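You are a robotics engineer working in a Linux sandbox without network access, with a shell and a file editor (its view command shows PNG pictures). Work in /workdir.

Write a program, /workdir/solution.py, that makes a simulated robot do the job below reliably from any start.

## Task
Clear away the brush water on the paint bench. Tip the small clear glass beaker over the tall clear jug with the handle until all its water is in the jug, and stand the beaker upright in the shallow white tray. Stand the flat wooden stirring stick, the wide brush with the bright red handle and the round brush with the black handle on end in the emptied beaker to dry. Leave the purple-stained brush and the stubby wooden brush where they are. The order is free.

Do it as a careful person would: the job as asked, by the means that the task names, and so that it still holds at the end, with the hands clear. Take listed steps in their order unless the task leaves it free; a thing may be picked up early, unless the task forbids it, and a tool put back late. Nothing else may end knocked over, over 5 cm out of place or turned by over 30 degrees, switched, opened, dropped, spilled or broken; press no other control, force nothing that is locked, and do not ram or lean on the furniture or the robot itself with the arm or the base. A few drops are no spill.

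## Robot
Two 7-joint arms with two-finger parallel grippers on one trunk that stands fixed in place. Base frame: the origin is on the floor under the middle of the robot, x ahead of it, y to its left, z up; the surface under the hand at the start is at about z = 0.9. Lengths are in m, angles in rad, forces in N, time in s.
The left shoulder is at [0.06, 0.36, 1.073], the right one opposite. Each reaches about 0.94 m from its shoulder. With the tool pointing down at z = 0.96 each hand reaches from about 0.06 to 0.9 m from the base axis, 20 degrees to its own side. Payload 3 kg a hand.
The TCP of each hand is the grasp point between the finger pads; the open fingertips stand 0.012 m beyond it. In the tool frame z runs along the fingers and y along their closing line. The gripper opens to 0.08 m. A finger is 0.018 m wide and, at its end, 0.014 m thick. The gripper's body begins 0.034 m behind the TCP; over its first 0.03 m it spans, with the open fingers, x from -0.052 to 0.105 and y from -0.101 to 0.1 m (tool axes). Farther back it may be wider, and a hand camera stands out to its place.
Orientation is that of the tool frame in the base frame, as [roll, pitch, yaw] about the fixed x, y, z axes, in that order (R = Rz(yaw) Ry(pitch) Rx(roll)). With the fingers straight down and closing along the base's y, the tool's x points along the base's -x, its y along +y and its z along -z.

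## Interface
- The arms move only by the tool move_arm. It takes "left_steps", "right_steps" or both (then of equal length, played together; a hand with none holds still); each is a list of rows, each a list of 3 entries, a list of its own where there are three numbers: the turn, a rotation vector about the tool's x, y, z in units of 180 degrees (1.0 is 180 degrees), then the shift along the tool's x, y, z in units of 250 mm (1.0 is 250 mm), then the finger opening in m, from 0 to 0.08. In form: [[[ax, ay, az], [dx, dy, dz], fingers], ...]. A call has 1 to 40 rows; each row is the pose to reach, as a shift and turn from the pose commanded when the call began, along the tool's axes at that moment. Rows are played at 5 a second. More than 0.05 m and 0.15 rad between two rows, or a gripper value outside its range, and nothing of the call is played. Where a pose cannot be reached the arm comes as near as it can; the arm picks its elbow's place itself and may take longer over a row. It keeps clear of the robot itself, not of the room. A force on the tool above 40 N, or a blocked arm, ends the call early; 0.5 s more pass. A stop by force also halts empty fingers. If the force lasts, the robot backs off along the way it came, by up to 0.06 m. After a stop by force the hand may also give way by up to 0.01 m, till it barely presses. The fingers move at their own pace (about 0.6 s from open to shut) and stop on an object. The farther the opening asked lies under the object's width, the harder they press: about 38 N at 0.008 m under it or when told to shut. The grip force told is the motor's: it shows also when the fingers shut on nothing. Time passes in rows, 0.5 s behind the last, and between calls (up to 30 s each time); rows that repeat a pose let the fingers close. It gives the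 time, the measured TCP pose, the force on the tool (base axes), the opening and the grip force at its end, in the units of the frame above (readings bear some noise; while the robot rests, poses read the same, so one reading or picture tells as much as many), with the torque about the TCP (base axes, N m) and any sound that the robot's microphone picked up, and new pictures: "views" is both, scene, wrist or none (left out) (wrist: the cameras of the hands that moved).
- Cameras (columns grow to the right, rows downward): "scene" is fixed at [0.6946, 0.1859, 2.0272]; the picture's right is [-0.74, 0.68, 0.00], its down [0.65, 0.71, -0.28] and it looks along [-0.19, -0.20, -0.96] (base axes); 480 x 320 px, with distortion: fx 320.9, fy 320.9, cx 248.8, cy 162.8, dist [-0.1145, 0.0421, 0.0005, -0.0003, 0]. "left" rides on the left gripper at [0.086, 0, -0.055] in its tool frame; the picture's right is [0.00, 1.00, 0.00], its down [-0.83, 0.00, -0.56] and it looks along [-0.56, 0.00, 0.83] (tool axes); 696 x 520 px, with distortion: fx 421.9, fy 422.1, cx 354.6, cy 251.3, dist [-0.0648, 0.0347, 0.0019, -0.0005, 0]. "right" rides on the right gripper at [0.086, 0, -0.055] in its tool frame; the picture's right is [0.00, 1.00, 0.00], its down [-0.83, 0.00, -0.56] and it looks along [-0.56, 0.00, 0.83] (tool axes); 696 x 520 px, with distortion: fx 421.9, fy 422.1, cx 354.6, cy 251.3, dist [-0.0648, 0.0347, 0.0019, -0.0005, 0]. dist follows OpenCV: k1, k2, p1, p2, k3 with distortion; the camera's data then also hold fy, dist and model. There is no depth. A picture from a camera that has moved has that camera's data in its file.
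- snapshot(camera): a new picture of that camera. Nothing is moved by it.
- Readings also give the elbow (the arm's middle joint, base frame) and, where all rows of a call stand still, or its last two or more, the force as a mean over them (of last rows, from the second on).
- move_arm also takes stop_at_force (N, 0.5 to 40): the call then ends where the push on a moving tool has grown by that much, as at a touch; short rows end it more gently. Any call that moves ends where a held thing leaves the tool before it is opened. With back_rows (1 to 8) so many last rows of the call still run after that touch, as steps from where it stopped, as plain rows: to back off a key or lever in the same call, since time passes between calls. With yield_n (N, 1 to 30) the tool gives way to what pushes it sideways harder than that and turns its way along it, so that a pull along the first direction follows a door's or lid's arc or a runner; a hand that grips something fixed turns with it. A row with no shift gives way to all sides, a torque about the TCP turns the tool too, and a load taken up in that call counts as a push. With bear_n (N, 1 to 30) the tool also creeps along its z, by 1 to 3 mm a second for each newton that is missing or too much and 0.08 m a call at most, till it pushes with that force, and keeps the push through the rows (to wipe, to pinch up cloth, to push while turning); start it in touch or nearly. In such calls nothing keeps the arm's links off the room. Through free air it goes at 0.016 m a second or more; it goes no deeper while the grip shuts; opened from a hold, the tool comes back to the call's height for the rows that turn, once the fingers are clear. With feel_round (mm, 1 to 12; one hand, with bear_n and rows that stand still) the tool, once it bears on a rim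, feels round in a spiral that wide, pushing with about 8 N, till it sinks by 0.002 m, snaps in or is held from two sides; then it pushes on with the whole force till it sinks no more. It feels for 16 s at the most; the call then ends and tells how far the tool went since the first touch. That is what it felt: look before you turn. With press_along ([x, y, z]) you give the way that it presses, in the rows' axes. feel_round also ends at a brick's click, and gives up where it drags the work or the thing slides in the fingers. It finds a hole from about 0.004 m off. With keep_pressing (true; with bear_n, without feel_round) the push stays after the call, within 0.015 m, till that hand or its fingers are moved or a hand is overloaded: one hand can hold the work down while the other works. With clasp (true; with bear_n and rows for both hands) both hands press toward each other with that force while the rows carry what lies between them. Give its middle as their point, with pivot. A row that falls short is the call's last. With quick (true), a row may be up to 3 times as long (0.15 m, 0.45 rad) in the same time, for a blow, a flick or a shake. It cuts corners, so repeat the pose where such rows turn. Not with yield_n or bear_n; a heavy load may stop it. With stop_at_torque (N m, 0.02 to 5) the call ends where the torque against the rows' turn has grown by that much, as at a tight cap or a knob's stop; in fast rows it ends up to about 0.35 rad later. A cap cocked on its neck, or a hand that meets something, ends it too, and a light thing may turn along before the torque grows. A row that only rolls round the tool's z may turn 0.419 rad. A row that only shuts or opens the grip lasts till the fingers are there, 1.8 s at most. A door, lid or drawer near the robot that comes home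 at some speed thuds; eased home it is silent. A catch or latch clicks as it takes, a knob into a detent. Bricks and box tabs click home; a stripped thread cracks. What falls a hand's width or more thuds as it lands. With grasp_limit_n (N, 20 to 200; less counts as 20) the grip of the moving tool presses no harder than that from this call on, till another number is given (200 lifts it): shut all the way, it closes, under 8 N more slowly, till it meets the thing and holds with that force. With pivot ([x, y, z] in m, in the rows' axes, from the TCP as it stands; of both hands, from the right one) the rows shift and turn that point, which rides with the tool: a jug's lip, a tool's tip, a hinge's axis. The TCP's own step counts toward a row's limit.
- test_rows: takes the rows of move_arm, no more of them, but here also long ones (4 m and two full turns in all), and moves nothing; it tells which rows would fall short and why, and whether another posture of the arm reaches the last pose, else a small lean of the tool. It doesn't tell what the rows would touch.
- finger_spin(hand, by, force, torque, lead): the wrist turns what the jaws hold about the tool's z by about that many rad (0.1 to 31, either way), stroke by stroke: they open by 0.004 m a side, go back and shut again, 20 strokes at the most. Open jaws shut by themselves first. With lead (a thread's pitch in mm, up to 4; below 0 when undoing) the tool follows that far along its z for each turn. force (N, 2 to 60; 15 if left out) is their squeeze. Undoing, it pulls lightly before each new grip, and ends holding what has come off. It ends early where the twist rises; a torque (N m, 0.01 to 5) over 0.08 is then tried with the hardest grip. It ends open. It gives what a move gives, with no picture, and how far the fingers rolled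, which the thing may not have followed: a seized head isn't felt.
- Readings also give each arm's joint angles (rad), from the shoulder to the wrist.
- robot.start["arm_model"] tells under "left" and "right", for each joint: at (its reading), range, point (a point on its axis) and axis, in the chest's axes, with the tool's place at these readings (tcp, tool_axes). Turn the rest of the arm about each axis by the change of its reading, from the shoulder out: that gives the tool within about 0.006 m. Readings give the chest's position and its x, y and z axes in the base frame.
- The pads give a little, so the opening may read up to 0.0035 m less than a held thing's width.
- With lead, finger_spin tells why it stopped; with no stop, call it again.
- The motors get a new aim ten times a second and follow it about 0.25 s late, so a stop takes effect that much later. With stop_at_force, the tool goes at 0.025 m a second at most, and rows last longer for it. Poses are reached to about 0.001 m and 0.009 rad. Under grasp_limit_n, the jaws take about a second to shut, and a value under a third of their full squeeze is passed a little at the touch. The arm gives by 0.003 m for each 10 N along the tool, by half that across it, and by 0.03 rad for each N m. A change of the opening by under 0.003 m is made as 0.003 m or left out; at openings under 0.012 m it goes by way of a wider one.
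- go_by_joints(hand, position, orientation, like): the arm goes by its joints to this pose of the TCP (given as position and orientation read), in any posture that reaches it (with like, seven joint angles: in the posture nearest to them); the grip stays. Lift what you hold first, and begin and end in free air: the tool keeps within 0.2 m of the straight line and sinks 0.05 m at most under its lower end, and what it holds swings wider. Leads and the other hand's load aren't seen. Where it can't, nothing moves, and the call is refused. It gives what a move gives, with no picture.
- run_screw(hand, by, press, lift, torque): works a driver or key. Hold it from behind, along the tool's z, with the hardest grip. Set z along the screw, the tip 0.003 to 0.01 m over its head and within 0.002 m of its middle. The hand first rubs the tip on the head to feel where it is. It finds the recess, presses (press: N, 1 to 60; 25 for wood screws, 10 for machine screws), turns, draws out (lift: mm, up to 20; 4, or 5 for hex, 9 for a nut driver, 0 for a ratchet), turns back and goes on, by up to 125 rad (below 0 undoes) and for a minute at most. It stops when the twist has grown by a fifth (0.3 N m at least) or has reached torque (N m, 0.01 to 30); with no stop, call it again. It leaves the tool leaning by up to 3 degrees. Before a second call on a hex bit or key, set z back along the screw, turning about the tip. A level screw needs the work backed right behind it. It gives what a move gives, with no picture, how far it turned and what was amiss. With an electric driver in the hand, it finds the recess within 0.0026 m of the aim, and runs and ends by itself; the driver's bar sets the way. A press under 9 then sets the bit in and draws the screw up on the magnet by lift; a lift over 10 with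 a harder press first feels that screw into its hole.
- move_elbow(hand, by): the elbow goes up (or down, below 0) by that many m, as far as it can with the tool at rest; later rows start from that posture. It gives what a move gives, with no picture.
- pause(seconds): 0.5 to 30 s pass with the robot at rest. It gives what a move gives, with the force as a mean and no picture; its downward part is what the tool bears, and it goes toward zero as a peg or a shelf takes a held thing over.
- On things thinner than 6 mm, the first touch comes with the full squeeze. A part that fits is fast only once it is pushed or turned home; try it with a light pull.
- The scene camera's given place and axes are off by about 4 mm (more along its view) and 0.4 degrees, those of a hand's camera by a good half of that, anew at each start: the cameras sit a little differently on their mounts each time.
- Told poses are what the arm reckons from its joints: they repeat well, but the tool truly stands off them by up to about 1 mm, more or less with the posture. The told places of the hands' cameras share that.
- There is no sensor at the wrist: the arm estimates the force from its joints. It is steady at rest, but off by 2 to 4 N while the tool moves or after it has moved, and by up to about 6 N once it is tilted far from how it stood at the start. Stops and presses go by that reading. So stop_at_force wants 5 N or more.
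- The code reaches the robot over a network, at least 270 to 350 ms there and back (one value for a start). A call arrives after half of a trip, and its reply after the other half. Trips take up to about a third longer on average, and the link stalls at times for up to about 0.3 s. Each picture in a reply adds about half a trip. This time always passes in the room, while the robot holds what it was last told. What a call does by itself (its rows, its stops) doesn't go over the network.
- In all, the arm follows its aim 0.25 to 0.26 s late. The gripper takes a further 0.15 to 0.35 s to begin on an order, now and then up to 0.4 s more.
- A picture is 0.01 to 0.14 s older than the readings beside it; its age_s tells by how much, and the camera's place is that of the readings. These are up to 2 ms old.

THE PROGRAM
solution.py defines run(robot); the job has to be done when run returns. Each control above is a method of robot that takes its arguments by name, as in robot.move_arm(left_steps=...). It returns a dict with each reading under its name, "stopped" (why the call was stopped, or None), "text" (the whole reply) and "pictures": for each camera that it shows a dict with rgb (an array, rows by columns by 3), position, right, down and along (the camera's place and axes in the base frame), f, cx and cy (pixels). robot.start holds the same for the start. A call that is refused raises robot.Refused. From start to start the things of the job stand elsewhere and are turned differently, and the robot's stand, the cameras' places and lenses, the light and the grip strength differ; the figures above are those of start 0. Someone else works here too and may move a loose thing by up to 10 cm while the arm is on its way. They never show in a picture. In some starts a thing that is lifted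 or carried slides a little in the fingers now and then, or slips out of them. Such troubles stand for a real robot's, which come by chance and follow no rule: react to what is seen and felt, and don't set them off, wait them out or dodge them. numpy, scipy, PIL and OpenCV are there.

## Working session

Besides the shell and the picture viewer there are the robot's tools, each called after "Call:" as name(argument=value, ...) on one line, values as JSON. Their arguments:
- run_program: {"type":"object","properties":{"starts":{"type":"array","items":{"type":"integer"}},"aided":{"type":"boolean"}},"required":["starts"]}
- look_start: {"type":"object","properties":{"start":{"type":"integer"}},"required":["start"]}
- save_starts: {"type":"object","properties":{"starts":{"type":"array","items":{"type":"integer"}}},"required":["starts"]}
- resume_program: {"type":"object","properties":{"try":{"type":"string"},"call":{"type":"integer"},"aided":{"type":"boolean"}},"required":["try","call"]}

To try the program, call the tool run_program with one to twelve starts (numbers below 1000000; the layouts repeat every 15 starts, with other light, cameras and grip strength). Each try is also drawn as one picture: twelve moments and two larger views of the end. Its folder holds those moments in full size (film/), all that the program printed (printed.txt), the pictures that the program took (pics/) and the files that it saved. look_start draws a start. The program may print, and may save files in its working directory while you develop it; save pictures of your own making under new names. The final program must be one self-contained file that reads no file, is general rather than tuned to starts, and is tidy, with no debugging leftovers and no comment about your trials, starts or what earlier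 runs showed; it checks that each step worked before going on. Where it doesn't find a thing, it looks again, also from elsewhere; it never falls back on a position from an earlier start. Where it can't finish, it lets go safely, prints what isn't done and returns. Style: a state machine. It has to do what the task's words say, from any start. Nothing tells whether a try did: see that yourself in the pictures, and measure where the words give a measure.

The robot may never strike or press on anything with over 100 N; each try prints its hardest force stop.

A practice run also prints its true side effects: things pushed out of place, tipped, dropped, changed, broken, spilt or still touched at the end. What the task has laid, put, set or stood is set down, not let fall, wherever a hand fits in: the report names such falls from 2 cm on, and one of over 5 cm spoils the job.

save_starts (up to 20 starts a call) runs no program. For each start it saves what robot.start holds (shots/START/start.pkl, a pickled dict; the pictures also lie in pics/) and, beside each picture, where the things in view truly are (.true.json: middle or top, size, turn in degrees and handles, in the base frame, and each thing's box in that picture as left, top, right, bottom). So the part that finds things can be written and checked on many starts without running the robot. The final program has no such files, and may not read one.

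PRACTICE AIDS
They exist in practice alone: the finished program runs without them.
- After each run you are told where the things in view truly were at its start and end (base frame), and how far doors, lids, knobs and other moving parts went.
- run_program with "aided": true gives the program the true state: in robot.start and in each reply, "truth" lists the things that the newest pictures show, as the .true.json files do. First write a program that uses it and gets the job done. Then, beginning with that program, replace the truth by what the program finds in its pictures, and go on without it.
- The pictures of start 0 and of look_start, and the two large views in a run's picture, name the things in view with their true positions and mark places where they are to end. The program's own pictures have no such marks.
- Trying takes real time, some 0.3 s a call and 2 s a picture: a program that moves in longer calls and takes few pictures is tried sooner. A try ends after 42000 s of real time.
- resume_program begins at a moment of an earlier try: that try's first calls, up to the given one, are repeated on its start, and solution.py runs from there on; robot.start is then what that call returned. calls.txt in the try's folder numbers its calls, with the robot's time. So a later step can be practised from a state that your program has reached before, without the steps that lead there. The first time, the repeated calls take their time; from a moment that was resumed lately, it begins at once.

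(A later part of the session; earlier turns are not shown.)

```bash
cd /workdir/dev && cat p2_find.py
```

```text
# ---------------------------------------------------------------- finding things

Found = namedtuple("Found", "pose score")
GLASSY = np.array([0.5, 1.0, 0.0])      # what glass or white paint adds to the wood's colour
SPIRAL = np.linspace(0.25, 1, 24)[:, None] * heading(np.arange(24) * 2.4)    # points spread over a level disc


def climb(score, start, steps, rounds=4):
    """Pattern search for the best parameters; score takes rows of them."""
    moves = np.array(list(itertools.product((0, -1, 1), repeat=len(start))))
    best, steps = np.array(start, float), np.array(steps, float)
    for _ in range(rounds):
        for _ in range(8):
            scores = score(best + moves * steps)
            choice = np.argmax(scores)
            best = best + moves[choice] * steps
            if choice == 0:
                break
        steps = steps / 2
    return best, scores[choice]


def level_poses(values, z):
    """Poses of things standing at height z, from rows of x, y and, if given, heading."""
    angle = values[..., 2] if values.shape[-1] > 2 else 0 * values[..., 0]
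    return upright(np.stack([values[..., 0], values[..., 1], 0 * angle + z], -1), angle)


def views_of(views, place, count):
    """The nearest few views that show this place or, failing any, some of its surroundings."""
    for reach, least in ((0.04, 0.45), (0.09, 0.1)):
        showing = [view for view in views if view.sample(place + reach * SPIRAL)[:, SEEN].mean() > least]
        if showing:
            break
    return sorted(showing, key=lambda view: np.linalg.norm(view.eye - place))[:count]


def area_round(place, reach):
    return tuple((max(low, place[i] - reach), min(high, place[i] + reach))
                 for i, (low, high) in enumerate(AREA))


def edge_steps(view, points, steps):
    """Colour just inside less colour just outside, and whether both are seen."""
    inside, outside = view.sample(points - steps), view.sample(points + steps)
    return (inside - outside)[..., :SEEN], (inside[..., SEEN] * outside[..., SEEN] > 0.99)


def mean_seen(values, seen):
    """Mean over all views' probes; what is barely seen counts for less."""
    return (sum((v * s).sum(-1) for v, s in zip(values, seen))
            / np.maximum(sum(s.sum(-1) for s in seen), 0.4 * min(len(seen), 2) * seen[0].shape[-1]))


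def vessel_outline(view, shape, vessel, disc, glass):
    """Probes on the outline of a vessel at this pose: their places in its frame, their steps and their signs.

    Against white the glass hardly shows, but the tan disc in the beaker's bottom does. disc is
    the angle to either side up to which its edge is probed: water bends the look of the far part.
    """
    axes = vessel[:3, :3]
    toward = (view.eye - vessel[:3, 3]) @ axes
    flare = (shape.rim - shape.foot) / shape.height
    facing = azimuth(toward)
    half = np.arccos(np.clip((shape.foot + flare * toward[2]) / np.hypot(*toward[:2]), -1, 1))
    round_disc = np.arange(-disc, disc, 0.05)
    rings = [(np.arange(40) * np.pi / 20, shape.rim, shape.height, 1),
             (facing + np.linspace(-1.3, 1.3, 16), shape.foot, 0.002, 1),
             (facing + round_disc, DISC_RADIUS, DISC_HEIGHT - 0.0015 * np.cos(round_disc)[:, None], -1)]
    parts = [(heading(a) * radius + UP * z, heading(a + np.pi / 2), heading(a), sign + 0 * a)
             for a, radius, z, sign in rings]
    zs = np.linspace(0.1, 0.9, 10)[:, None] * shape.height
    for out in heading(facing + np.array([half, -half])):
        parts.append((out * (shape.foot + flare * zs) + UP * zs, UP + out * flare + 0 * zs,
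                      out + 0 * zs, np.full(len(zs), float(half > 0))))
    places, tangents, outward, signs = map(np.concatenate, zip(*parts))
    steps = view.across(apply(vessel, places), tangents @ axes.T, outward @ axes.T, 2.5)
    return places, steps, signs if glass else np.minimum(signs, 0)


def vessel_judge(views, shape, vessel, disc, glass=True, blur=1.0):
    """A function that tells how well poses near this one fit the vessel's outline."""
    outlines = [vessel_outline(view, shape, vessel, disc, glass) for view in views]

    def score(poses):
        values, seen = [], []
        for view, (places, steps, signs) in zip(views, outlines):
            step, both = edge_steps(view, apply(poses, places), steps * blur)
            values.append(np.tanh(np.where(signs < 0, -step[..., PALE], step @ GLASSY) / shape.tint))
            seen.append(both & (signs != 0))
        return mean_seen(values, seen)

    return score


def fit_vessel(views, shape, foot, in_tray):
    """The upright vessel nearest to this place; on the bench its bottom must look light and plain."""
    views = views_of(views, foot + UP * shape.height / 2, 5)
    if not views:
        return Found(upright(foot), 0.0)
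    score = vessel_judge(views, shape, upright(foot), np.pi * in_tray, not in_tray)
    best, value = climb(lambda values: score(level_poses(values, foot[2])), foot[:2], (0.003, 0.003))
    vessel = level_poses(best, foot[2])
    bottom = np.concatenate([view.sample(apply(vessel, 0.025 * SPIRAL)) for view in views])
    unlike = (bottom[:, SEEN] > 0.99) & ((bottom[:, LIGHT] < -0.12) | (abs(bottom[:, RED]) > 0.3))
    return Found(vessel, value if in_tray else value * (1 - unlike.mean()))


def find_vessel(views, shape, area=AREA, in_tray=False, not_near=None):
    """The best upright vessel of this shape: its circles vote for places, its outline decides."""
    grid, floor = Grid(area, 0.003), TABLE + TRAY_FLOOR * in_tray
    circles = [(shape.rim, shape.height, 1),
               (DISC_RADIUS, DISC_HEIGHT, -1) if in_tray else (shape.foot, 0.0, 1)]
    kx, ky = grid.offsets(shape.rim + 0.008)
    radii = np.hypot(kx, ky) + 1e-9
    votes, cover = np.zeros(grid.shape), np.zeros(grid.shape)
    for view, (radius, z, sign) in itertools.product(views, circles):
        plane = view.sample(grid.points(floor + z))
        seen = cv2.erode((plane[..., SEEN] > 0.99).astype(np.float32), np.ones((3, 3)))
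        slopes = np.array(np.gradient(plane[..., PALE]))
        slopes *= sign * seen / (np.hypot(*slopes) + 0.04)
        ring = np.exp(-((radii - radius) / 0.003) ** 2)
        ring /= ring.sum()
        for slope, k in zip(slopes, (kx, ky)):
            votes -= cv2.filter2D(slope, -1, ring * k / radii, borderType=cv2.BORDER_CONSTANT)
        cover += cv2.filter2D(seen, -1, ring, borderType=cv2.BORDER_CONSTANT)
    votes /= cover + 1.5
    feet = grid.points(floor)
    votes[shoulder_distances(feet).min(0) > 0.97] = -1
    if not_near is not None:
        votes[level_distance(feet, not_near) < 0.08] = -1
    fits = [fit_vessel(views, shape, feet[top], in_tray) for top in grid.peaks(votes, 5, 0.012)]
    return max(fits, key=lambda fit: fit.score)


def jug_handle(views, foot):
    """Heading of the jug's handle: where a pale upright bar stands off its wall."""
    angles = np.radians(np.arange(0, 360, 3))
    bars = foot + heading(angles)[:, None] * HANDLE_REACH + UP * np.linspace(0.055, 0.11, 7)[:, None]
    values, seen = [], []
    for view in views_of(views, foot + UP * 0.08, 8):
        steps = unit(np.cross(UP, bars - view.eye)) * 0.011
        middle, left, right = (view.sample(bars + steps * side) for side in (0, 1, -1))
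        ridge = np.minimum(*((middle - flank)[..., :SEEN] @ GLASSY for flank in (left, right)))
        values.append(np.tanh(ridge / 0.1))
        seen.append(middle[..., SEEN] * left[..., SEEN] * right[..., SEEN] > 0.99)
    return angles[np.argmax(mean_seen(values, seen))] if values else 0.0


def mosaic(views, grid, z, channel):
    """Median over the views of a function of the colour, on a level plane; NaN where unseen."""
    planes = [view.sample(grid.points(z)) for view in views]
    stack = np.sort([np.where(p[..., SEEN] > 0.99, channel(p), np.nan) for p in planes], 0)
    count = (~np.isnan(stack)).sum(0)[None]
    middle = [np.take_along_axis(stack, np.maximum(i, 0), 0)[0] for i in ((count - 1) // 2, count // 2)]
    return (middle[0] + middle[1]) / 2


def best_turns(grid, image, kernel, reach, angles):
    """For every cell the best match of a turned template, and the angle of it."""
    kx, ky = grid.offsets(reach)
    matches = np.array([
        cv2.filter2D(image, -1, kernel(kx * np.cos(a) + ky * np.sin(a), ky * np.cos(a) - kx * np.sin(a)),
                     borderType=cv2.BORDER_CONSTANT) for a in angles])
    return matches.max(0), angles[matches.argmax(0)]


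def share(mask):
    return mask / mask.sum()


def whiteness(colour):
    return np.clip(colour[..., PALE] / 0.4, 0, 1) * np.clip(colour[..., LIGHT] / 0.3 + 0.4, 0, 1)


def fit_tray(views, start):
    views = views_of(views, np.array([*start[:2], TABLE]), 4)
    if not views:
        return Found(level_poses(start, TABLE), 0.0)
    sides = []
    for axis, sign in itertools.product((0, 1), (1, -1)):
        out, along = np.eye(3)[axis] * sign, np.eye(3)[1 - axis]
        marks = np.linspace(-0.42, 0.42, 14)[:, None] * TRAY[1 - axis]
        sides.append((out * TRAY[axis] / 2 + along * marks + UP * TRAY[2], out + 0 * marks))
    rim, outward = map(np.concatenate, zip(*sides))
    floor = box_corners((-0.07, -0.04, TRAY_FLOOR), (0.07, 0.04, TRAY_FLOOR))[::2]
    floor = np.concatenate([floor, floor * (0, 1, 1), floor * (1, 0, 1)])

    def score(values):
        poses = level_poses(values, TABLE)
        values, seen, white, shown = [], [], [], []
        for view in views:
            outer, lip, wall = (view.sample(apply(poses, rim + outward * d)) for d in (0.003, -0.002, -0.009))
            values.append(np.tanh((lip - outer)[..., :SEEN] @ GLASSY / 0.3)
                          + np.tanh((lip - wall)[..., LIGHT] / 0.15) / 2)
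            seen.append(outer[..., SEEN] * wall[..., SEEN] > 0.99)
            inside = view.sample(apply(poses, floor))
            white.append(whiteness(inside))
            shown.append(inside[..., SEEN] > 0.99)
        return mean_seen(values, seen) * mean_seen(white, shown)

    best, value = climb(score, start, (0.004, 0.004, 0.04))
    return Found(level_poses(best, TABLE), value)


def find_tray(views, area=AREA):
    """The white rectangle of the tray's size that has a raised lip all round."""
    def template(u, v):
        beyond = np.maximum(abs(u) - TRAY[0] / 2, abs(v) - TRAY[1] / 2)
        return share(beyond < 0) - share((beyond > 0) & (beyond < 0.015))

    grid = Grid(area, 0.004)
    image = np.nan_to_num(mosaic(views, grid, TABLE + TRAY[2], whiteness), nan=0.3)
    match, angle = best_turns(grid, image, template, 0.145, np.radians(np.arange(0, 180, 6)))
    places = grid.points(TABLE)
    fits = [fit_tray(views, np.array([*places[top][:2], angle[top]])) for top in grid.peaks(match, 4, 0.03)]
    return max(fits, key=lambda fit: fit.score)


def redness(colour):
    return np.clip((colour[..., RED] - 0.15) / 0.7, 0, 1)


def blackness(colour):
    return np.clip((-colour[..., LIGHT] - 0.15) / 0.6, 0, 1) * np.clip(colour[..., PALE] / 0.3, 0.3, 1)


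def birchness(colour):
    """Greater on the stick's light wood than on the bench or on anything white."""
    off_colour = np.maximum(abs(colour[..., PALE]) - 0.1, 0)
    return np.clip(5 * (colour[..., LIGHT] - 1.5 * colour[..., RED] - 3 * off_colour - 0.05), 0, 1.3)


def wooden_edge(inside, outside):
    """An edge with wood inside it: the raised stick may be lit or shaded, and seen against anything."""
    step = inside - outside
    off_colour = np.maximum(abs(inside[..., PALE] - 0.08) - 0.2, 0) + np.maximum(abs(inside[..., RED] + 0.06) - 0.08, 0)
    return np.clip(1 - 10 * off_colour, 0, 1) * np.maximum(4 * np.hypot(step[..., LIGHT], step[..., PALE]) - 0.3, 0)


# A rod's frame has its origin at the end that goes down, x along it and z up as it lies.
# handle is the length of its evenly coloured part and radii are the half widths at both ends of that.
Rod = namedtuple("Rod", "name length handle radii thickness head likeness grips")
RODS = {
    "stick": Rod("stirring stick", 0.16, 0.16, (0.008, 0.008), 0.005, 0.008, birchness, (0.146, 0.134)),
    "wide": Rod("wide red brush", 0.191, 0.115, (0.0035, 0.007), 0.014, 0.012, redness, (0.138, 0.127)),
    "round": Rod("round black brush", 0.21, 0.133, (0.0035, 0.007), 0.014, 0.007, blackness, (0.164, 0.147)),
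}


def rod_poses(values):
    """Rod poses from rows of the lower end's x, y, z, the heading and the rise."""
    tilt = turn(np.array([0.0, -1.0, 0.0]) * values[..., 4:5])
    return pose(turn(UP * values[..., 3:4]) @ tilt, values[..., :3])


def rod_score(views, rod, poses, pixels=2.5):
    """How well poses (n, 4, 4) fit a rod: both long edges, both ends of the handle and the ferrule."""
    def edge(inside, outside):
        if flat and poses[0, 2, 0] > 0.4:
            return np.tanh(1.5 * wooden_edge(inside, outside))
        return np.tanh(1.5 * (rod.likeness(inside) - rod.likeness(outside)))

    flat = rod.handle == rod.length
    marks = np.linspace(0.004, rod.handle - 0.004, 20)
    radius = np.interp(marks, (0, rod.handle), rod.radii)
    origin, along = poses[:, None, :3, 3], poses[:, None, :3, 0]
    spine = origin + along * marks[:, None]
    values, seen = [], []
    for view in views:
        rays = spine - view.eye
        side = np.cross(along, unit(rays))
        side, sidelong = unit(side), np.linalg.norm(side, axis=-1).min(-1, keepdims=True) > 0.3
        step = np.linalg.norm(rays, axis=-1, keepdims=True) * pixels / view.focal[0]
        half = radius[:, None]
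        if flat:
            edgewise = abs((side * poses[:, None, :3, 2]).sum(-1, keepdims=True))
            half = half * np.sqrt(np.maximum(1 - edgewise ** 2, 0)) + rod.thickness / 2 * edgewise
        inner, outer = np.maximum(half - step, 0), half + step
        colours = [view.sample(spine + side * offset) for offset in (inner, outer, -inner, -outer)]
        left, right = edge(*colours[:2]), edge(*colours[2:])
        value = [0.6 * np.minimum(left, right) + 0.2 * (left + right)]
        shown = [colours[1][..., SEEN] * colours[3][..., SEEN] > 0.99]
        for mark, sign in ((0.0, -1), (rod.handle, 1)):
            reach = 1.5 * step[:, :1] * sign
            inside, outside = (view.sample(origin + along * (mark + d)) for d in (-reach, reach))
            value.append(edge(inside, outside).repeat(2, -1))
            shown.append((outside[..., SEEN] > 0.99).repeat(2, -1))
        if not flat:
            metal = view.sample(origin + along * (rod.handle + np.array([[0.008], [0.016], [0.024]])))
            value.append(np.clip(metal[..., PALE] / 0.3, 0, 1) * 2 - 1)
            shown.append(metal[..., SEEN] > 0.99)
        values.append(np.concatenate(value, -1))
        seen.append(np.concatenate(shown, -1) & sidelong)
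    return mean_seen(values, seen)


def fit_rod(views, rod, start, level=True):
    """The rod nearest to this pose: at the same height and rise or, if not level, at any."""
    middle = apply(start, np.array([[rod.handle / 2, 0, 0]]))[0]
    views = views_of(views, middle, 5)
    if not views:
        return Found(start, 0.0)
    known = np.array([*middle, azimuth(start[:3, 0]), np.arcsin(start[2, 0])])
    free = [0, 1, 3] if level else [0, 1, 2, 3, 4]

    def poses(values):
        full = np.tile(known, (len(values), 1))
        full[:, free] = values
        centred = rod_poses(full)
        return shifted(centred, -centred[:, :3, 0] * rod.handle / 2)

    def score(values, pixels):
        """Where its ends are not seen well, the rod had better stay where it was along its length."""
        return rod_score(views, rod, poses(values), pixels) - 3 * abs((values - known[free]) @ along)

    along, steps = np.append(start[:3, 0], (0, 0))[free], np.array([0.002, 0.002, 0.002, 0.03, 0.03])[free]
    rough, _ = climb(lambda v: score(v, 6), known[free], steps * 2, 2)
    slid = rough + np.outer(np.arange(-20, 21) * 0.002, along)
    best, value = climb(lambda v: score(v, 2.5), slid[np.argmax(score(slid, 4))], steps / 2, 3)
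    return Found(poses(best[None])[0], value)


def rod_guesses(views, rod, area):
    """Rough poses of things on the bench that have the rod's colour and shape, either way round."""
    def template(u, v):
        along = abs(u) < rod.handle / 2
        beside = along & (abs(v) > rod.radii[1] + 0.001) & (abs(v) < rod.radii[1] + 0.007)
        beyond = ~along & (abs(u) < rod.handle / 2 + 0.008) & (abs(v) < 0.005)
        return share(along & (abs(v) < 0.8 * np.mean(rod.radii))) - 0.85 * share(beside) - 0.15 * share(beyond)

    grid, z = Grid(area, 0.002), TABLE + rod.thickness / 2
    image = mosaic(views, grid, z, rod.likeness)
    blurred = ndimage.median_filter(np.nan_to_num(image)[::5, ::5], 7)
    level = cv2.resize(blurred, image.shape[::-1])
    image = np.nan_to_num(np.clip(image - level, -0.3, 1))
    match, angle = best_turns(grid, image, template, rod.handle / 2 + 0.012, np.radians(np.arange(0, 180, 4)))
    places = grid.points(z)
    match[shoulder_distances(places).min(0) > 0.9] = -1
    flips = (0,) if rod.handle == rod.length else (0, np.pi)
    return [rod_poses(np.array([*(places[top] - heading(a) * rod.handle / 2), a, 0]))
            for top in grid.peaks(match, 4, 0.015) for a in angle[top] + flips]


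def find_rod(views, rod, area, possible):
    """The best rod of this kind that lies flat on the bench, in a pose that is possible."""
    fits = [fit_rod(views, rod, guess) for guess in rod_guesses(views, rod, area)]
    return max((fit._replace(score=fit.score * possible(fit.pose)) for fit in fits), key=lambda fit: fit.score)


def find_standing_rod(views, rod, foot, expected=None):
    """The best rod of this kind that stands in the beaker at this place; rather near the expected pose."""
    views = views_of(views, foot + UP * BEAKER.height, 4)
    if not views:
        return Found(upright(foot), 0.0)
    heights = np.array([BEAKER_FLOOR + 0.002, BEAKER.height])
    resting = np.array([BEAKER.foot - rod.radii[0] / 2, BEAKER.rim - 0.6 * rod.thickness]) - BEAKER_WALL - 0.001

    def poses(values):
        """From rows of the x and y at which the rod meets the floor and passes the rim."""
        tips, passes = np.insert(values.reshape(-1, 2, 2), 2, heights, -1).swapaxes(0, 1)
        along = unit(passes - tips)
        return rod_poses(np.column_stack([foot + tips, azimuth(along), np.arcsin(along[:, 2])]))

    def score(values, pixels=2.5):
        """A rod that has come to rest touches the wall with its tip, and the rim."""
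        places = values.reshape(-1, 2, 2)
        slack = resting - np.linalg.norm(places, axis=-1)
        unlikely = np.maximum(slack, 0) @ (4, 10) + 30 * np.maximum(-slack - 0.003, 0).sum(1)
        if expected is not None:
            tip, along = expected[:3, 3] - foot, expected[:3, 0]
            unlikely += 4 * level_distance(places, (tip + np.outer(heights - tip[2], along / along[2]))[:, :2]).sum(1)
        return rod_score(views, rod, poses(values), pixels) - unlikely

    tip, across, lean, over = combinations(resting[0] - (0, 0.013), np.radians(np.arange(-100, 101, 20)),
                                           np.radians(np.arange(0, 360, 6)), resting[1] - (0, 0.009))
    guesses = np.hstack([-heading(lean + across)[:, :2] * tip[:, None], heading(lean)[:, :2] * over[:, None]])
    fits = [climb(score, guess, (0.003,) * 4, 3) for guess in guesses[np.argsort(-score(guesses, 5))[:4]]]
    best = poses(max(fits, key=lambda fit: fit[1])[0][None])
    plainest = max(rod_score([view], rod, best)[0] for view in views)
    return Found(best[0], max(rod_score(views, rod, best)[0], 0.7 * plainest))


def fit_held(views, name, tool, grip, emptied):
    """The pose of a held thing, which may have slid and turned between the pads."""
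    held = np.linalg.inv(grip)
    lengthwise = held[:3, 2 if name == "beaker" else 0]
    crosswise = np.cross((0.0, 1.0, 0.0), lengthwise)

    def poses(values):
        slide = values[:, :1] * lengthwise + values[:, 1:2] * crosswise
        return tool @ pose(turn(np.array([0.0, 1.0, 0.0]) * values[:, 2:]), slide * (1, 0, 1)) @ held

    def judge(about, blur):
        if name == "beaker":
            score = vessel_judge(views, BEAKER, poses(about[None])[0], np.pi if emptied else 1.4, blur=blur)
        else:
            def score(rods):
                return rod_score(views, RODS[name], rods, 2.5 * blur)
        return lambda values: (score(poses(values)) - np.linalg.norm(values * (2, 8, 0.15), axis=1)
                               - 6 * np.maximum(values[:, 0], 0))

    guesses = np.column_stack(combinations(np.arange(-8, 9) * 0.004, (0.0,), np.arange(-24, 25) * 0.03))
    rough = guesses[np.argmax(judge(np.zeros(3), 2.4)(guesses))]
    best, value = climb(judge(rough, 1.0), rough, (0.002, 0.002, 0.02), 3)
    return Found(poses(best[None])[0], value)
```

```bash
cd /workdir/dev && cat p3_bench.py
```

```text
# ---------------------------------------------------------------- the bench

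def balls(points, radii):
    """Rows of x, y, z and radius."""
    return np.concatenate([points, np.broadcast_to(radii, points.shape[:-1])[..., None]], -1)


def carried(poses, solid):
    return balls(apply(poses, solid[:, :3]), solid[:, 3])


def line(a, b, spacing=0.008):
    return np.linspace(a, b, int(np.linalg.norm(np.subtract(b, a)) / spacing) + 2)


def vessel_solid(shape):
    shares, angles = combinations(np.linspace(0, 1, int(shape.height / 0.02) + 2),
                                  np.arange(0, 2 * np.pi, 0.01 / shape.rim))
    radii = shape.foot + (shape.rim - shape.foot) * shares - 0.001
    zs = 0.002 + shares * (shape.height - 0.004)
    return balls(heading(angles) * radii[:, None] + UP * zs[:, None], 0.002)


def jug_solid():
    corners = [(JUG.rim, 0, 0.125), (HANDLE_REACH, 0, 0.12), (HANDLE_REACH, 0, 0.04), (JUG.foot, 0, 0.035)]
    handle = np.concatenate([line(a, b) for a, b in zip(corners, corners[1:])])
    return np.concatenate([vessel_solid(JUG), balls(handle, 0.01)])


def tray_solid():
    corners = np.array([(1, 1, 0), (1, -1, 0), (-1, -1, 0), (-1, 1, 0)]) * (np.array(TRAY) / 2 - 0.003)
    outline = np.concatenate([line(a, b) for a, b in zip(corners, np.roll(corners, 1, 0))])
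    return balls(np.concatenate([outline + UP * z for z in (0.008, TRAY[2] - 0.003)]), 0.003)


def rod_solid(rod):
    marks = line(rod.radii[0], rod.length - rod.head, 0.006)
    return balls(marks[:, None] * (1.0, 0, 0), np.interp(marks, (0, rod.handle, rod.length), (*rod.radii, rod.head)))


SOLIDS = {"beaker": vessel_solid(BEAKER), "jug": jug_solid(), "tray": tray_solid(),
          **{name: rod_solid(rod) for name, rod in RODS.items()}}


class Bench:
    """Where the things of the job were last seen, and how high everything else may reach.

    Space counts as empty where bare wood has been seen through it.
    """

    LEVELS = np.arange(0.004, 0.17, 0.008)

    def __init__(self):
        self.places = {}
        self.grid = Grid(AREA, 0.005)
        self.seen_through = np.zeros(self.LEVELS.shape + self.grid.shape, int)
        self.footprints = np.zeros(self.grid.shape, bool)
        self.heights = np.zeros(self.grid.shape)
        self.bare = np.zeros(self.grid.shape, bool)

    def carve(self, views):
        for view in views:
            light, pale, red, seen = np.moveaxis(view.image, -1, 0)
            wood = (abs(pale) < 0.17) & (abs(red) < 0.1) & (light > -0.6) & (light < 0.4) & (seen > 0)
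            wood = cv2.morphologyEx(wood.astype(np.float32), cv2.MORPH_OPEN, np.ones((5, 5)))[..., None]
            for counts, level in zip(self.seen_through, self.LEVELS):
                counts += view.sample(self.grid.points(TABLE + level), wood)[..., 0] > 0.5
        for name in self.places:
            self.footprints |= self.footprint(name)
        empty = (self.seen_through >= 2) | self.footprints
        front = np.argmax(empty[0].mean(1) > 0.6)
        self.bare = ~ndimage.binary_opening(~empty[0], np.ones((2, 2)))
        self.heights = np.cumprod(~empty, 0).sum(0) * (self.LEVELS[1] - self.LEVELS[0]) * ~self.bare
        self.heights[:front + 2], self.bare[:front + 2] = 0, False
        self.heights = np.maximum(self.heights, np.minimum(ndimage.maximum_filter(self.heights, 3), 0.009))

    def footprint(self, name):
        rows, columns = self.grid.index(carried(self.places[name], SOLIDS[name]))
        cells = np.zeros(self.grid.shape, np.uint8)
        cv2.fillConvexPoly(cells, cv2.convexHull(np.column_stack([columns, rows]).astype(np.int32)), 1)
        return cv2.dilate(cells, np.ones((5, 5))) > 0

    def elbow_room(self, without):
        """For every cell, the distance to the nearest thing or edge of the bench."""
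        free = self.bare.copy()
        for name in self.places.keys() - {without}:
            free &= ~self.footprint(name)
        return ndimage.distance_transform_edt(free) * self.grid.cell

    def obstacles(self, *without):
        solids = [carried(place, SOLIDS[name]) for name, place in self.places.items() if name not in without]
        return np.concatenate(solids + [np.zeros((1, 4))])

    def depth_in_clutter(self, solid):
        """How far each ball dips into the things that have no model; their upper parts are less sure."""
        heights, level = self.heights[self.grid.index(solid)], solid[..., 2] - solid[..., 3] - TABLE
        return (heights > 0) * (np.maximum(np.minimum(heights, 0.06) - level, 0) + np.maximum(heights - level, 0) / 8)

    def uncluttered(self, name, place):
        """Whether a thing can be here, where no tall thing without a model is known to be."""
        return self.heights[self.grid.index(carried(place, SOLIDS[name]))].mean() < 0.035

    def in_tray(self, points, margin=0.0):
        if "tray" not in self.places:
            return np.zeros(points.shape[:-1], bool)
        local = (points - self.places["tray"][:3, 3]) @ self.places["tray"][:3, :3]
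        return (abs(local[..., :2]) < np.array(TRAY[:2]) / 2 - margin).all(-1)

    def beaker_in_tray(self):
        return "beaker" in self.places and bool(self.in_tray(self.places["beaker"][:3, 3], BEAKER.foot))

    def standing(self):
        """The rods that stand in the beaker."""
        return [name for name in RODS if name in self.places and self.places[name][2, 0] > 0.6]
```

```bash
cd /workdir/dev && cat p4_arm.py debug.py build.sh rv.py
```

```text
# ---------------------------------------------------------------- the robot

EYE = pose(axes_from((-0.5627, 0.0, 0.8266), (0.0, 1.0, 0.0)), (0.086, 0.0, -0.055))    # the camera in the tool frame
HAND_BALLS = np.array([(0, y, -0.066, 0.048) for y in (-0.075, -0.025, 0.025, 0.075)] + [
    (0, -0.03, -0.01, 0.035), (0, 0.03, -0.01, 0.035), (0.088, 0, -0.062, 0.04), (0, 0, -0.13, 0.08)])


class Arm:
    """An arm's kinematics. Everything takes arrays of postures or of tool poses."""

    REST = np.array([0.1, 0.1, 0.0, 1.6, 0.0, 1.2, -0.8])
    STIFFNESS = np.array([0.3, 0.2, 0.5, 0.15, 0.2, 0.15, 0.03])
    NEAR_LIMIT = 0.4

    def __init__(self, start, hand):
        model = start["arm_model"][hand]
        chest = pose(np.transpose(start["chest axes"]), start["chest position"])
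        self.zero = np.array(model["at"])
        self.points = apply(chest, np.array(model["point"]))
        self.axes = unit(np.array(model["axis"]) @ chest[:3, :3].T)
        self.crosses = np.cross(np.eye(3), self.axes[:, None])
        self.tool = chest @ pose(Rotation.from_matrix(np.transpose(model["tool_axes"])).as_matrix(), model["tcp"])
        self.low, self.high = np.transpose(model["range"]) + [[0.08], [-0.08]]
        self.low[3], self.high[5] = 0.65, 2.6    # neither stretched out nor folded onto the forearm

    def chain(self, postures):
        """The tool's pose, and each joint's place and axis."""
        angles = (postures - self.zero)[..., None, None]
        turns = np.eye(3) + np.sin(angles) * self.crosses + (1 - np.cos(angles)) * (self.crosses @ self.crosses)
        axes, origin = np.broadcast_to(np.eye(3), postures.shape[:-1] + (3, 3)), 0.0
        places, directions = [], []
        for i in range(7):
            places.append(axes @ self.points[i] + origin)
            directions.append(axes @ self.axes[i])
            axes = axes @ turns[..., i, :, :]
            origin = places[-1] - axes @ self.points[i]
        return pose(axes, origin) @ self.tool, np.stack(places, -2), np.stack(directions, -2)

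    def tools(self, postures):
        return self.chain(postures)[0]

    def links(self, postures):
        """Balls round the upper arm, the forearm and the wrist."""
        tools, places, _ = self.chain(postures)
        shoulder, elbow, wrist = (places[..., i, :] for i in (1, 3, 4))
        head = tools[..., :3, 3] - 0.21 * tools[..., :3, 2]
        centres = [shoulder + (elbow - shoulder) * s for s in (0.0, 0.35, 0.7)]
        centres += [elbow + (wrist - elbow) * s for s in (0.0, 0.25, 0.5, 0.75, 1.0)] + [head]
        return balls(np.stack(centres, -2), (0.1, 0.08, 0.08, 0.095, 0.075, 0.08, 0.09, 0.09, 0.065))

    def solid(self, postures):
        return np.concatenate([self.links(postures), carried(self.tools(postures), HAND_BALLS)], -2)

    def _overshoot(self, postures):
        return postures - np.clip(postures, self.low + self.NEAR_LIMIT, self.high - self.NEAR_LIMIT)

    def strain(self, postures):
        return (self.STIFFNESS * (postures - self.REST) ** 2 + 15 * self._overshoot(postures) ** 2).sum(-1)

    def nudge(self, postures, targets, relax=0.0):
        """One step toward the targets; with relax, the spare freedom goes to easing the strain."""
        tools, places, axes = self.chain(postures)
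        twist = turn_vector(targets[..., :3, :3] @ np.swapaxes(tools[..., :3, :3], -1, -2))
        error = np.concatenate([(targets - tools)[..., :3, 3], 0.3 * twist], -1)[..., None]
        columns = np.concatenate([np.cross(axes, tools[..., None, :3, 3] - places), 0.3 * axes], -1)
        jacobian = np.swapaxes(columns, -1, -2)
        slope = self.STIFFNESS * (postures - self.REST) + 15 * self._overshoot(postures)
        drift = -relax * np.clip(slope, -1.5, 1.5)[..., None]
        step = drift + columns @ np.linalg.solve(jacobian @ columns + 2e-4 * np.eye(6), error - jacobian @ drift)
        return postures + step[..., 0] / np.maximum(abs(step).max(-2) / 0.6, 1)

    def moved(self, postures, by):
        """Postures with the tool shifted so, as far as the joints allow."""
        targets = shifted(self.tools(postures), by)
        for _ in range(8):
            postures = np.clip(self.nudge(postures, targets), self.low, self.high)
        return postures

    def reaches(self, postures, targets):
        distance, angle = gap(self.tools(postures), targets)
        return (distance < 0.002) & (angle < 0.01) & ((postures >= self.low) & (postures <= self.high)).all(-1)

    def solve(self, targets):
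        """For each tool pose (n, 4, 4), the least strained posture that was found for it."""
        postures = np.tile(self.REST, (len(targets), 3, 1))
        postures[:, :, 4] = (0.0, -1.5, 1.5)
        targets = targets[:, None]
        for i in range(30):
            postures = self.nudge(postures, targets, 0.2 if i < 26 else 0.0)
            if i < 12:
                postures[..., 6] = self.REST[6] + wrap(postures[..., 6] - self.REST[6])
            postures = np.clip(postures, self.low - (i < 12) * np.eye(7)[6], self.high + (i < 12) * np.eye(7)[6])
        cost = self.strain(postures) + 1e3 * ~self.reaches(postures, targets)
        return postures[np.arange(len(postures)), cost.argmin(1)]

    def follow(self, postures, paths):
        """The postures that rows along the paths (n, m, 4, 4) lead through, and whether they get to the end."""
        trail = np.zeros(paths.shape[:2] + (7,)) + np.reshape(postures, (-1, 1, 7))
        going = np.arange(len(paths))
        for i in range(paths.shape[1]):
            postures, targets = trail[going, max(i - 1, 0)], paths[going, i]
            for _ in range(3):
                postures = self.nudge(postures, targets)
            trail[going, i] = postures
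            going = going[self.reaches(postures, targets)]
            if not len(going):
                break
        return trail, np.isin(np.arange(len(paths)), going)


class Rig:
    """The robot's controls, in terms of tool poses and postures."""

    def __init__(self, robot):
        self.robot, self.reading = robot, robot.start
        self.arms = {hand: Arm(robot.start, hand) for hand in HANDS}
        self.openings = dict.fromkeys(HANDS, WIDE_OPEN)
        self.wood = {}

    def tool(self, hand):
        axes = Rotation.from_euler("xyz", self.reading[f"{hand}_orientation"]).as_matrix()
        return pose(axes, self.reading[f"{hand}_position"])

    def eye(self, hand):
        return (self.tool(hand) @ EYE)[:3, 3]

    def posture(self, hand):
        return np.array(self.reading[f"{hand}_joint angles"])

    def width(self, hand):
        return self.reading[f"{hand}_gripper_width"]

    def _command(self, control, **arguments):
        try:
            self.reading = getattr(self.robot, control)(**arguments)
        except self.robot.Refused as refusal:
            raise Trouble(f"{control} was refused: {refusal}") from None
        return self.reading["stopped"]

    def _play(self, hand, poses, **options):
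        relative = np.linalg.inv(self.tool(hand)) @ poses
        turns, shifts = turn_vector(relative[:, :3, :3]) / np.pi, relative[:, :3, 3] / 0.25
        rows = [[t.tolist(), s.tolist(), self.openings[hand]] for t, s in zip(turns, shifts)]
        return self._command("move_arm", **{f"{hand}_steps": rows}, **options)

    def _expect(self, hand, target, stopped):
        distance, angle = gap(self.tool(hand), target)
        if stopped or distance > 0.008 or angle > 0.06:
            raise Trouble(f"the {hand} hand did not get there: {stopped or 'it fell short'}")

    def glide(self, hand, poses, step=0.025, swing=0.1):
        """Moves the tool through these poses."""
        rows = resample([self.tool(hand), *poses], step, swing)
        for part in np.array_split(rows, np.ceil(len(rows) / min(39, 2.8 // swing))):
            self._expect(hand, part[-1], self._play(hand, np.concatenate([part, part[-1:]])))

    def feel(self, hand, rows, slack):
        """Plays these rows until the tool meets something.

        The force is only an estimate, so a stop with more than slack to go is put to a second test.
        """
        stops = []
        while len(rows) and len(stops) < 3:
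            stopped = self._play(hand, rows[:40], stop_at_force=6)
            here = self.tool(hand)
            if not (stopped and "force" in stopped):
                self._expect(hand, rows[:40][-1], stopped)
                rows = rows[40:]
            elif gap(here, rows[-1])[0] < slack or (stops and gap(here, stops[-1])[0] < 0.004):
                return
            else:
                stops.append(here)
                rows = rows[np.argmin(gap(rows, here)[0]):]

    def swing(self, hand, postures):
        """Moves the arm by its joints through these postures."""
        for goal in postures:
            start = self.posture(hand)
            for like in np.linspace(start, goal, int(abs(goal - start).max() / 1.3) + 2)[1:]:
                tool = self.arms[hand].tools(like)
                angles = Rotation.from_matrix(tool[:3, :3]).as_euler("xyz")
                self._expect(hand, tool, self._command("go_by_joints", hand=hand, position=tool[:3, 3].tolist(),
                                                       orientation=angles.tolist(), like=like.tolist()))

    def fingers(self, hand, opening):
        """Opens or shuts the fingers and tells how far apart they end."""
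        if opening != self.openings[hand]:
            self.openings[hand] = opening
            self._play(hand, np.array([self.tool(hand)] * 4))
        return self.width(hand)

    def look(self, hand):
        """A new picture of this hand's camera."""
        other = OTHER[hand]
        solids = [apply(self.tool(side), box_corners(np.subtract(low, 0.003), np.add(high, 0.003)))
                  for side, boxes in ((hand, finger_boxes), (other, hand_boxes))
                  for low, high in boxes(self.width(side))]
        solids += [box_corners(ball[:3] - 0.7 * ball[3], ball[:3] + 0.7 * ball[3])
                   for ball in self.arms[other].links(self.posture(other))]
        view = View(self.robot.snapshot(camera=hand)["pictures"][hand], solids, self.wood.get(hand))
        self.wood.setdefault(hand, view.wood)
        return view




# ======== development logging (not part of the final program)
import pickle as _pk, time as _tm, traceback as _tb
_F=open('log.txt','w',buffering=1); _S={'truth':{},'pics':[],'t':0,'state':'','job':None}
np.set_printoptions(precision=1,suppress=True,linewidth=200)
_N={'glue size beaker':'beaker','water jug':'jug','white paint tray':'tray','stirring stick':'stick','wide wash brush':'wide','big round brush':'round'}
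_T0=_tm.time(); MAX_SECONDS=450
def _log(*a): print(f"{_S['t']:6.1f} {(_tm.time()-_T0)/60:4.0f}m",*a,file=_F)
def _cen(t,n):
    if n=='tray': return np.array(t['top'])
    c=np.array(t['centre']); return c-0.022*heading(np.radians(t['yaw'])) if n=='jug' else c
def _err(n,P):
    t=_S['truth'].get(n)
    mid={'beaker':(0,0,.045),'jug':(0,0,.07),'tray':(0,0,.004)}.get(n) or (RODS[n].length/2,0,0); c=apply(P,np.array([mid],float))[0]
    o=f'at {c[0]:.3f},{c[1]:.3f},{c[2]:.3f}'
    if n in RODS: o+=f' az {np.degrees(azimuth(P[:3,0])):.0f} rise {np.degrees(np.arcsin(P[2,0])):.0f}'
    if n=='beaker': o+=f' tilt {np.degrees(np.arccos(min(P[2,2],1))):.0f}'
    return o if t is None else o+f" err {(c-_cen(t,n))*1000} T yaw {t['yaw']} tilt {t.get('tilt')}"
class _Spy:
    def __init__(s,r): s.r=r; s.start=r.start; s.Refused=r.Refused
    def __getattr__(s,k):
        def f(**a):
            r=getattr(s.r,k)(**a); _S['t']=r.get('time',_S['t'])
            if k=='snapshot':
                for t in r.get('truth') or []:
                    n=_N.get(t['name'])
                    if n:
                        o=_S['truth'].get(n); J=_S['job']
                        if o and np.linalg.norm(_cen(o,n)-_cen(t,n))>.008 and not (J.hold and J.hold.name==n): _log('   TRUTH moved',n,_cen(o,n)*1000,'->',_cen(t,n)*1000,t['yaw'],t.get('tilt'))
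                        _S['truth'][n]=t
            else:
                if r.get('stopped'): _log('   STOP',k,r['stopped'][:110],[(h,r[h+'_gripper_width'],r[h+'_position']) for h in HANDS if h+'_steps' in a or a.get('hand')==h])
                for l in r['text'].split('\n'):
                    if 'sound' in l or 'short' in l: _log('   TEXT',l[:200])
            return r
        return f
def _wrap(o,n,after):
    g=o[n] if isinstance(o,dict) else getattr(o,n)
    def f(*a,**k):
        r=g(*a,**k); after(r,*a); return r
    o.__setitem__(n,f) if isinstance(o,dict) else setattr(o,n,f)
_V=View.__init__
def _vi(s,p,solids,wood=None):
    _V(s,p,solids,wood); J=_S['job']; s.n=len(_S['pics'])
    _S['pics'].append(dict(solids=solids,wood=wood,state=_S['state'],truth=dict(_S['truth']),hold=J.hold and tuple(J.hold),places=dict(J.bench.places),aim=J.aim,tools={h:J.rig.tool(h) for h in HANDS},t=_S['t']))
View.__init__=_vi
_ns=lambda v:[x.n for x in v][:3]
_wrap(Job,'refit',lambda r,s,n,v:_log('  refit',n,_ns(v),f'{r.score:.2f}',_err(n,r.pose)))
_wrap(Job,'seek',lambda r,s,n,v,a:_log('  seek',n,_ns(v),r and f'{r.score:.2f} '+_err(n,r.pose)))
_wrap(globals(),'find_standing_rod',lambda r,v,rod,*a:(lambda n:_log('  standing',n,_ns(v),f'{r.score:.2f}',_err(n,r.pose)))([k for k in RODS if RODS[k] is rod][0]))
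_wrap(globals(),'fit_held',lambda r,v,n,tool,grip,e:_log('  held',n,_ns(v),f'{r.score:.2f}',_err(n,r.pose),'change',np.array(gap(r.pose,tool@np.linalg.inv(grip)))*(1000,57.3),'| nominal',_err(n,tool@np.linalg.inv(grip)).split('err')[-1].split('T')[0]))
_wrap(Rig,'fingers',lambda r,s,h,o:o==0 and _log('  shut',h,r,s.reading[h+'_finger_force']))
_wrap(Rig,'feel',lambda r,s,h,p,*a:_log('  feel',h,(s.tool(h)-p[-1])[:3,3]*1000,s.reading[h+'_contact_force']))
_wrap(Job,'watch',lambda r,s,h,t,*a:(lambda e:_log('  watch',h,f'bearing {np.degrees(azimuth(e)):.0f} rise {np.degrees(np.arcsin(unit(e)[2])):.0f} dist {np.linalg.norm(e):.2f}'))(s.rig.eye(h)-t.mean(0)))
_wrap(Job,'go_to',lambda r,s,m:_log('  move',m.hand,f'cost {m.cost:.1f} az {np.degrees(azimuth(m.route[m.ready+1,:3,0])):.0f} grip',m.grip[:3,3]*1000,f'dq {abs(m.postures[m.ready]-s.rig.posture(m.hand)).max():.2f}'))
def _state(n):
    g=getattr(Job,n)
    def f(s):
        global MAX_SECONDS
        _S['state']=n
        if _tm.time()-_T0>3.3*3600: MAX_SECONDS=0
        if n!='choose': _log(n.upper(),s.aim)
        try: return g(s)
        except Trouble as e: _log('!!! TROUBLE',e); raise
    setattr(Job,n,f)
for _s in State:
    if _s is not State.DONE: _state(_s.name.lower())
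_AM={"left": {"at": [0.38921, -0.1871, 0.13963, 1.65702, 0.02618, 1.66993, 0.52761], "range": [[-2.86234, 2.86234], [-1.72788, 1.72788], [-2.86234, 2.86234], [0.10472, 3.03687], [-2.86234, 2.86234], [-0.57596, 3.12414], [-3.64774, 2.07694]], "point": [[0.06, 0.36, 0.0], [0.06, 0.36, 0.0], [0.0056, 0.3823, 0.3105], [0.0755, 0.3412, 0.3257], [0.3973, 0.1507, 0.4458], [0.3973, 0.1507, 0.4458], [0.4732, 0.1062, 0.3387]], "axis": [[0.0, 0.0, -1.0], [0.3795, 0.9252, 0.0], [0.1722, -0.0706, -0.9825], [0.5023, 0.8643, 0.0259], [-0.8591, 0.5022, -0.099], [0.5047, 0.8633, -0.0002], [0.0001, 0.0001, 1.0]], "slides": [False, False, False, False, False, False, False], "tcp": [0.4732, 0.1062, 0.2387], "tool_axes": [[-1.0, 0.0014, 0.0001], [0.0014, 1.0, -0.0001], [-0.0001, -0.0001, -1.0]]}, "right": {"at": [0.10402, -0.25691, 0.08116, 1.45508, 0.02251, 1.94255, 0.19129], "range": [[-2.86234, 2.86234], [-1.72788, 1.72788], [-2.86234, 2.86234], [0.10472, 3.03687], [-2.86234, 2.86234], [-0.57596, 3.12414], [-3.64774, 2.07694]], "point": [[0.06, -0.36, 0.0], [0.06, -0.36, 0.0], [-0.0198, -0.3683, 0.3056], [0.0586, -0.3534, 0.3265], [0.3801, -0.2895, 0.5428], [0.3801, -0.2895, 0.5428], [0.4665, -0.2728, 0.4358]], "axis": [[0.0, 0.0, 1.0], [-0.1039, 0.9946, 0.0], [-0.2526, -0.0264, 0.9672], [-0.1815, 0.9832, -0.0206], [0.9149, 0.1765, 0.3632], [-0.1895, 0.9819, 0.0004], [-0.0001, 0.0004, -1.0]], "slides": [False, False, False, False, False, False, False], "tcp": [0.4665, -0.2728, 0.3358], "tool_axes": [[-1.0, 0.0006, 0.0001], [0.0006, 1.0, 0.0004], [-0.0001, 0.0004, -1.0]]}}
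def _resume(J):
    J.emptied=True
    for h in HANDS: J.rig.openings[h]=WIDE_OPEN if J.rig.width(h)>.06 else AJAR
def run(robot):
    t=_tm.time(); spy=_Spy(robot); resumed=robot.start['time']>0
    if resumed: spy.start=dict(robot.start,arm_model=_AM)
    _S['job']=J=Job(spy)
    if resumed: _resume(J)
    try: J.run()
    except Exception: _log(_tb.format_exc()); raise
    finally: _log('END',J.undone(),f'real {_tm.time()-t:.0f}s'); _pk.dump(_S['pics'],open('views.pkl','wb'))
#!/bin/bash
cd /workdir/dev; cat p0_*.py p1_*.py p2_*.py p3_*.py p4_*.py p5_*.py p6_*.py > ../solution.py; [ "$1" = final ] || cat debug.py >> ../solution.py; python3 -m py_compile ../solution.py && wc -l ../solution.py; rm -rf ../__pycache__
(cd /tmp && python3 -c "import runpy; runpy.run_path(\"/workdir/solution.py\")" && echo imports)
# offline access to a run's views
from data import *; import sys
from sheet import sheet
M=module(0,1,2,3,4,5,6); np.set_printoptions(precision=3,suppress=True,linewidth=200)
def run(tag):
    d=glob.glob(f'/workdir/runs/{tag}*')[0]; meta=pickle.load(open(d+'/views.pkl','rb'))
    fs=[f for f in sorted(glob.glob(d+'/pics/*.png')) if 'scene' not in f]; fs=fs[len(fs)-len(meta):]
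    V=[];W={}
    for i,(f,m) in enumerate(zip(fs,meta)):
        c=loadpic(f); v=M.View(c,m['solids'],m['wood']); v.rgb=c['rgb']; v.name=c['name']; v.m=m; v.n=i; v.cam=c['cam']; V.append(v)
    return V
def draw(v,*things,crop=None,size=120):
    im=v.rgb[...,::-1].copy(); S=3
    im=cv2.resize(im,None,fx=S,fy=S,interpolation=cv2.INTER_CUBIC)
    for k,(n,P) in enumerate(things):
        if n in M.RODS: pts=M.apply(P,np.array([[x,0,0] for x in np.linspace(0,M.RODS[n].length,12)]))
        else: pts=M.carried(P,M.SOLIDS[n][::2])[:,:3]
        for p in v.project(pts): cv2.circle(im,tuple(((p+.5)*S-.5).astype(int)),2,[(0,255,0),(255,0,255),(255,255,0),(0,128,255)][k%4],-1)
    if crop is not None:
        c=((v.project(np.array([crop]))[0]+.5)*S).astype(int); w,h=size*S,int(size*S*520/696)
        im=np.pad(im,((h,h),(w,w),(0,0))); c=np.clip(c,0,[696*S,520*S]); im=im[c[1]:c[1]+2*h,c[0]:c[0]+2*w].copy()
    cv2.putText(im,f'{v.n} {v.name}',(5,int(im.shape[0]*.06)),0,im.shape[0]/600,(0,255,255),2); return im
def truepose(v,n,flip=False):
    t=v.m['truth'][n]; c=np.array(t['centre'],float)
    if n not in M.RODS: return M.upright(c-[0,0,.045])
    P=M.rod_poses(np.array([0,0,0,np.radians(t['yaw']+180*flip),np.radians(t['tilt'])])); return M.shifted(P,c-P[:3,0]*(M.RODS[n].length/2-(.002 if n!='stick' else 0)))
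def rerr(P,T,n):
    L=np.array([[0,0,0],[.1,0,0],[M.RODS[n].length,0,0]]); return (np.linalg.norm(M.apply(P,L)-M.apply(T,L),axis=1)*1000).round().astype(int)
```

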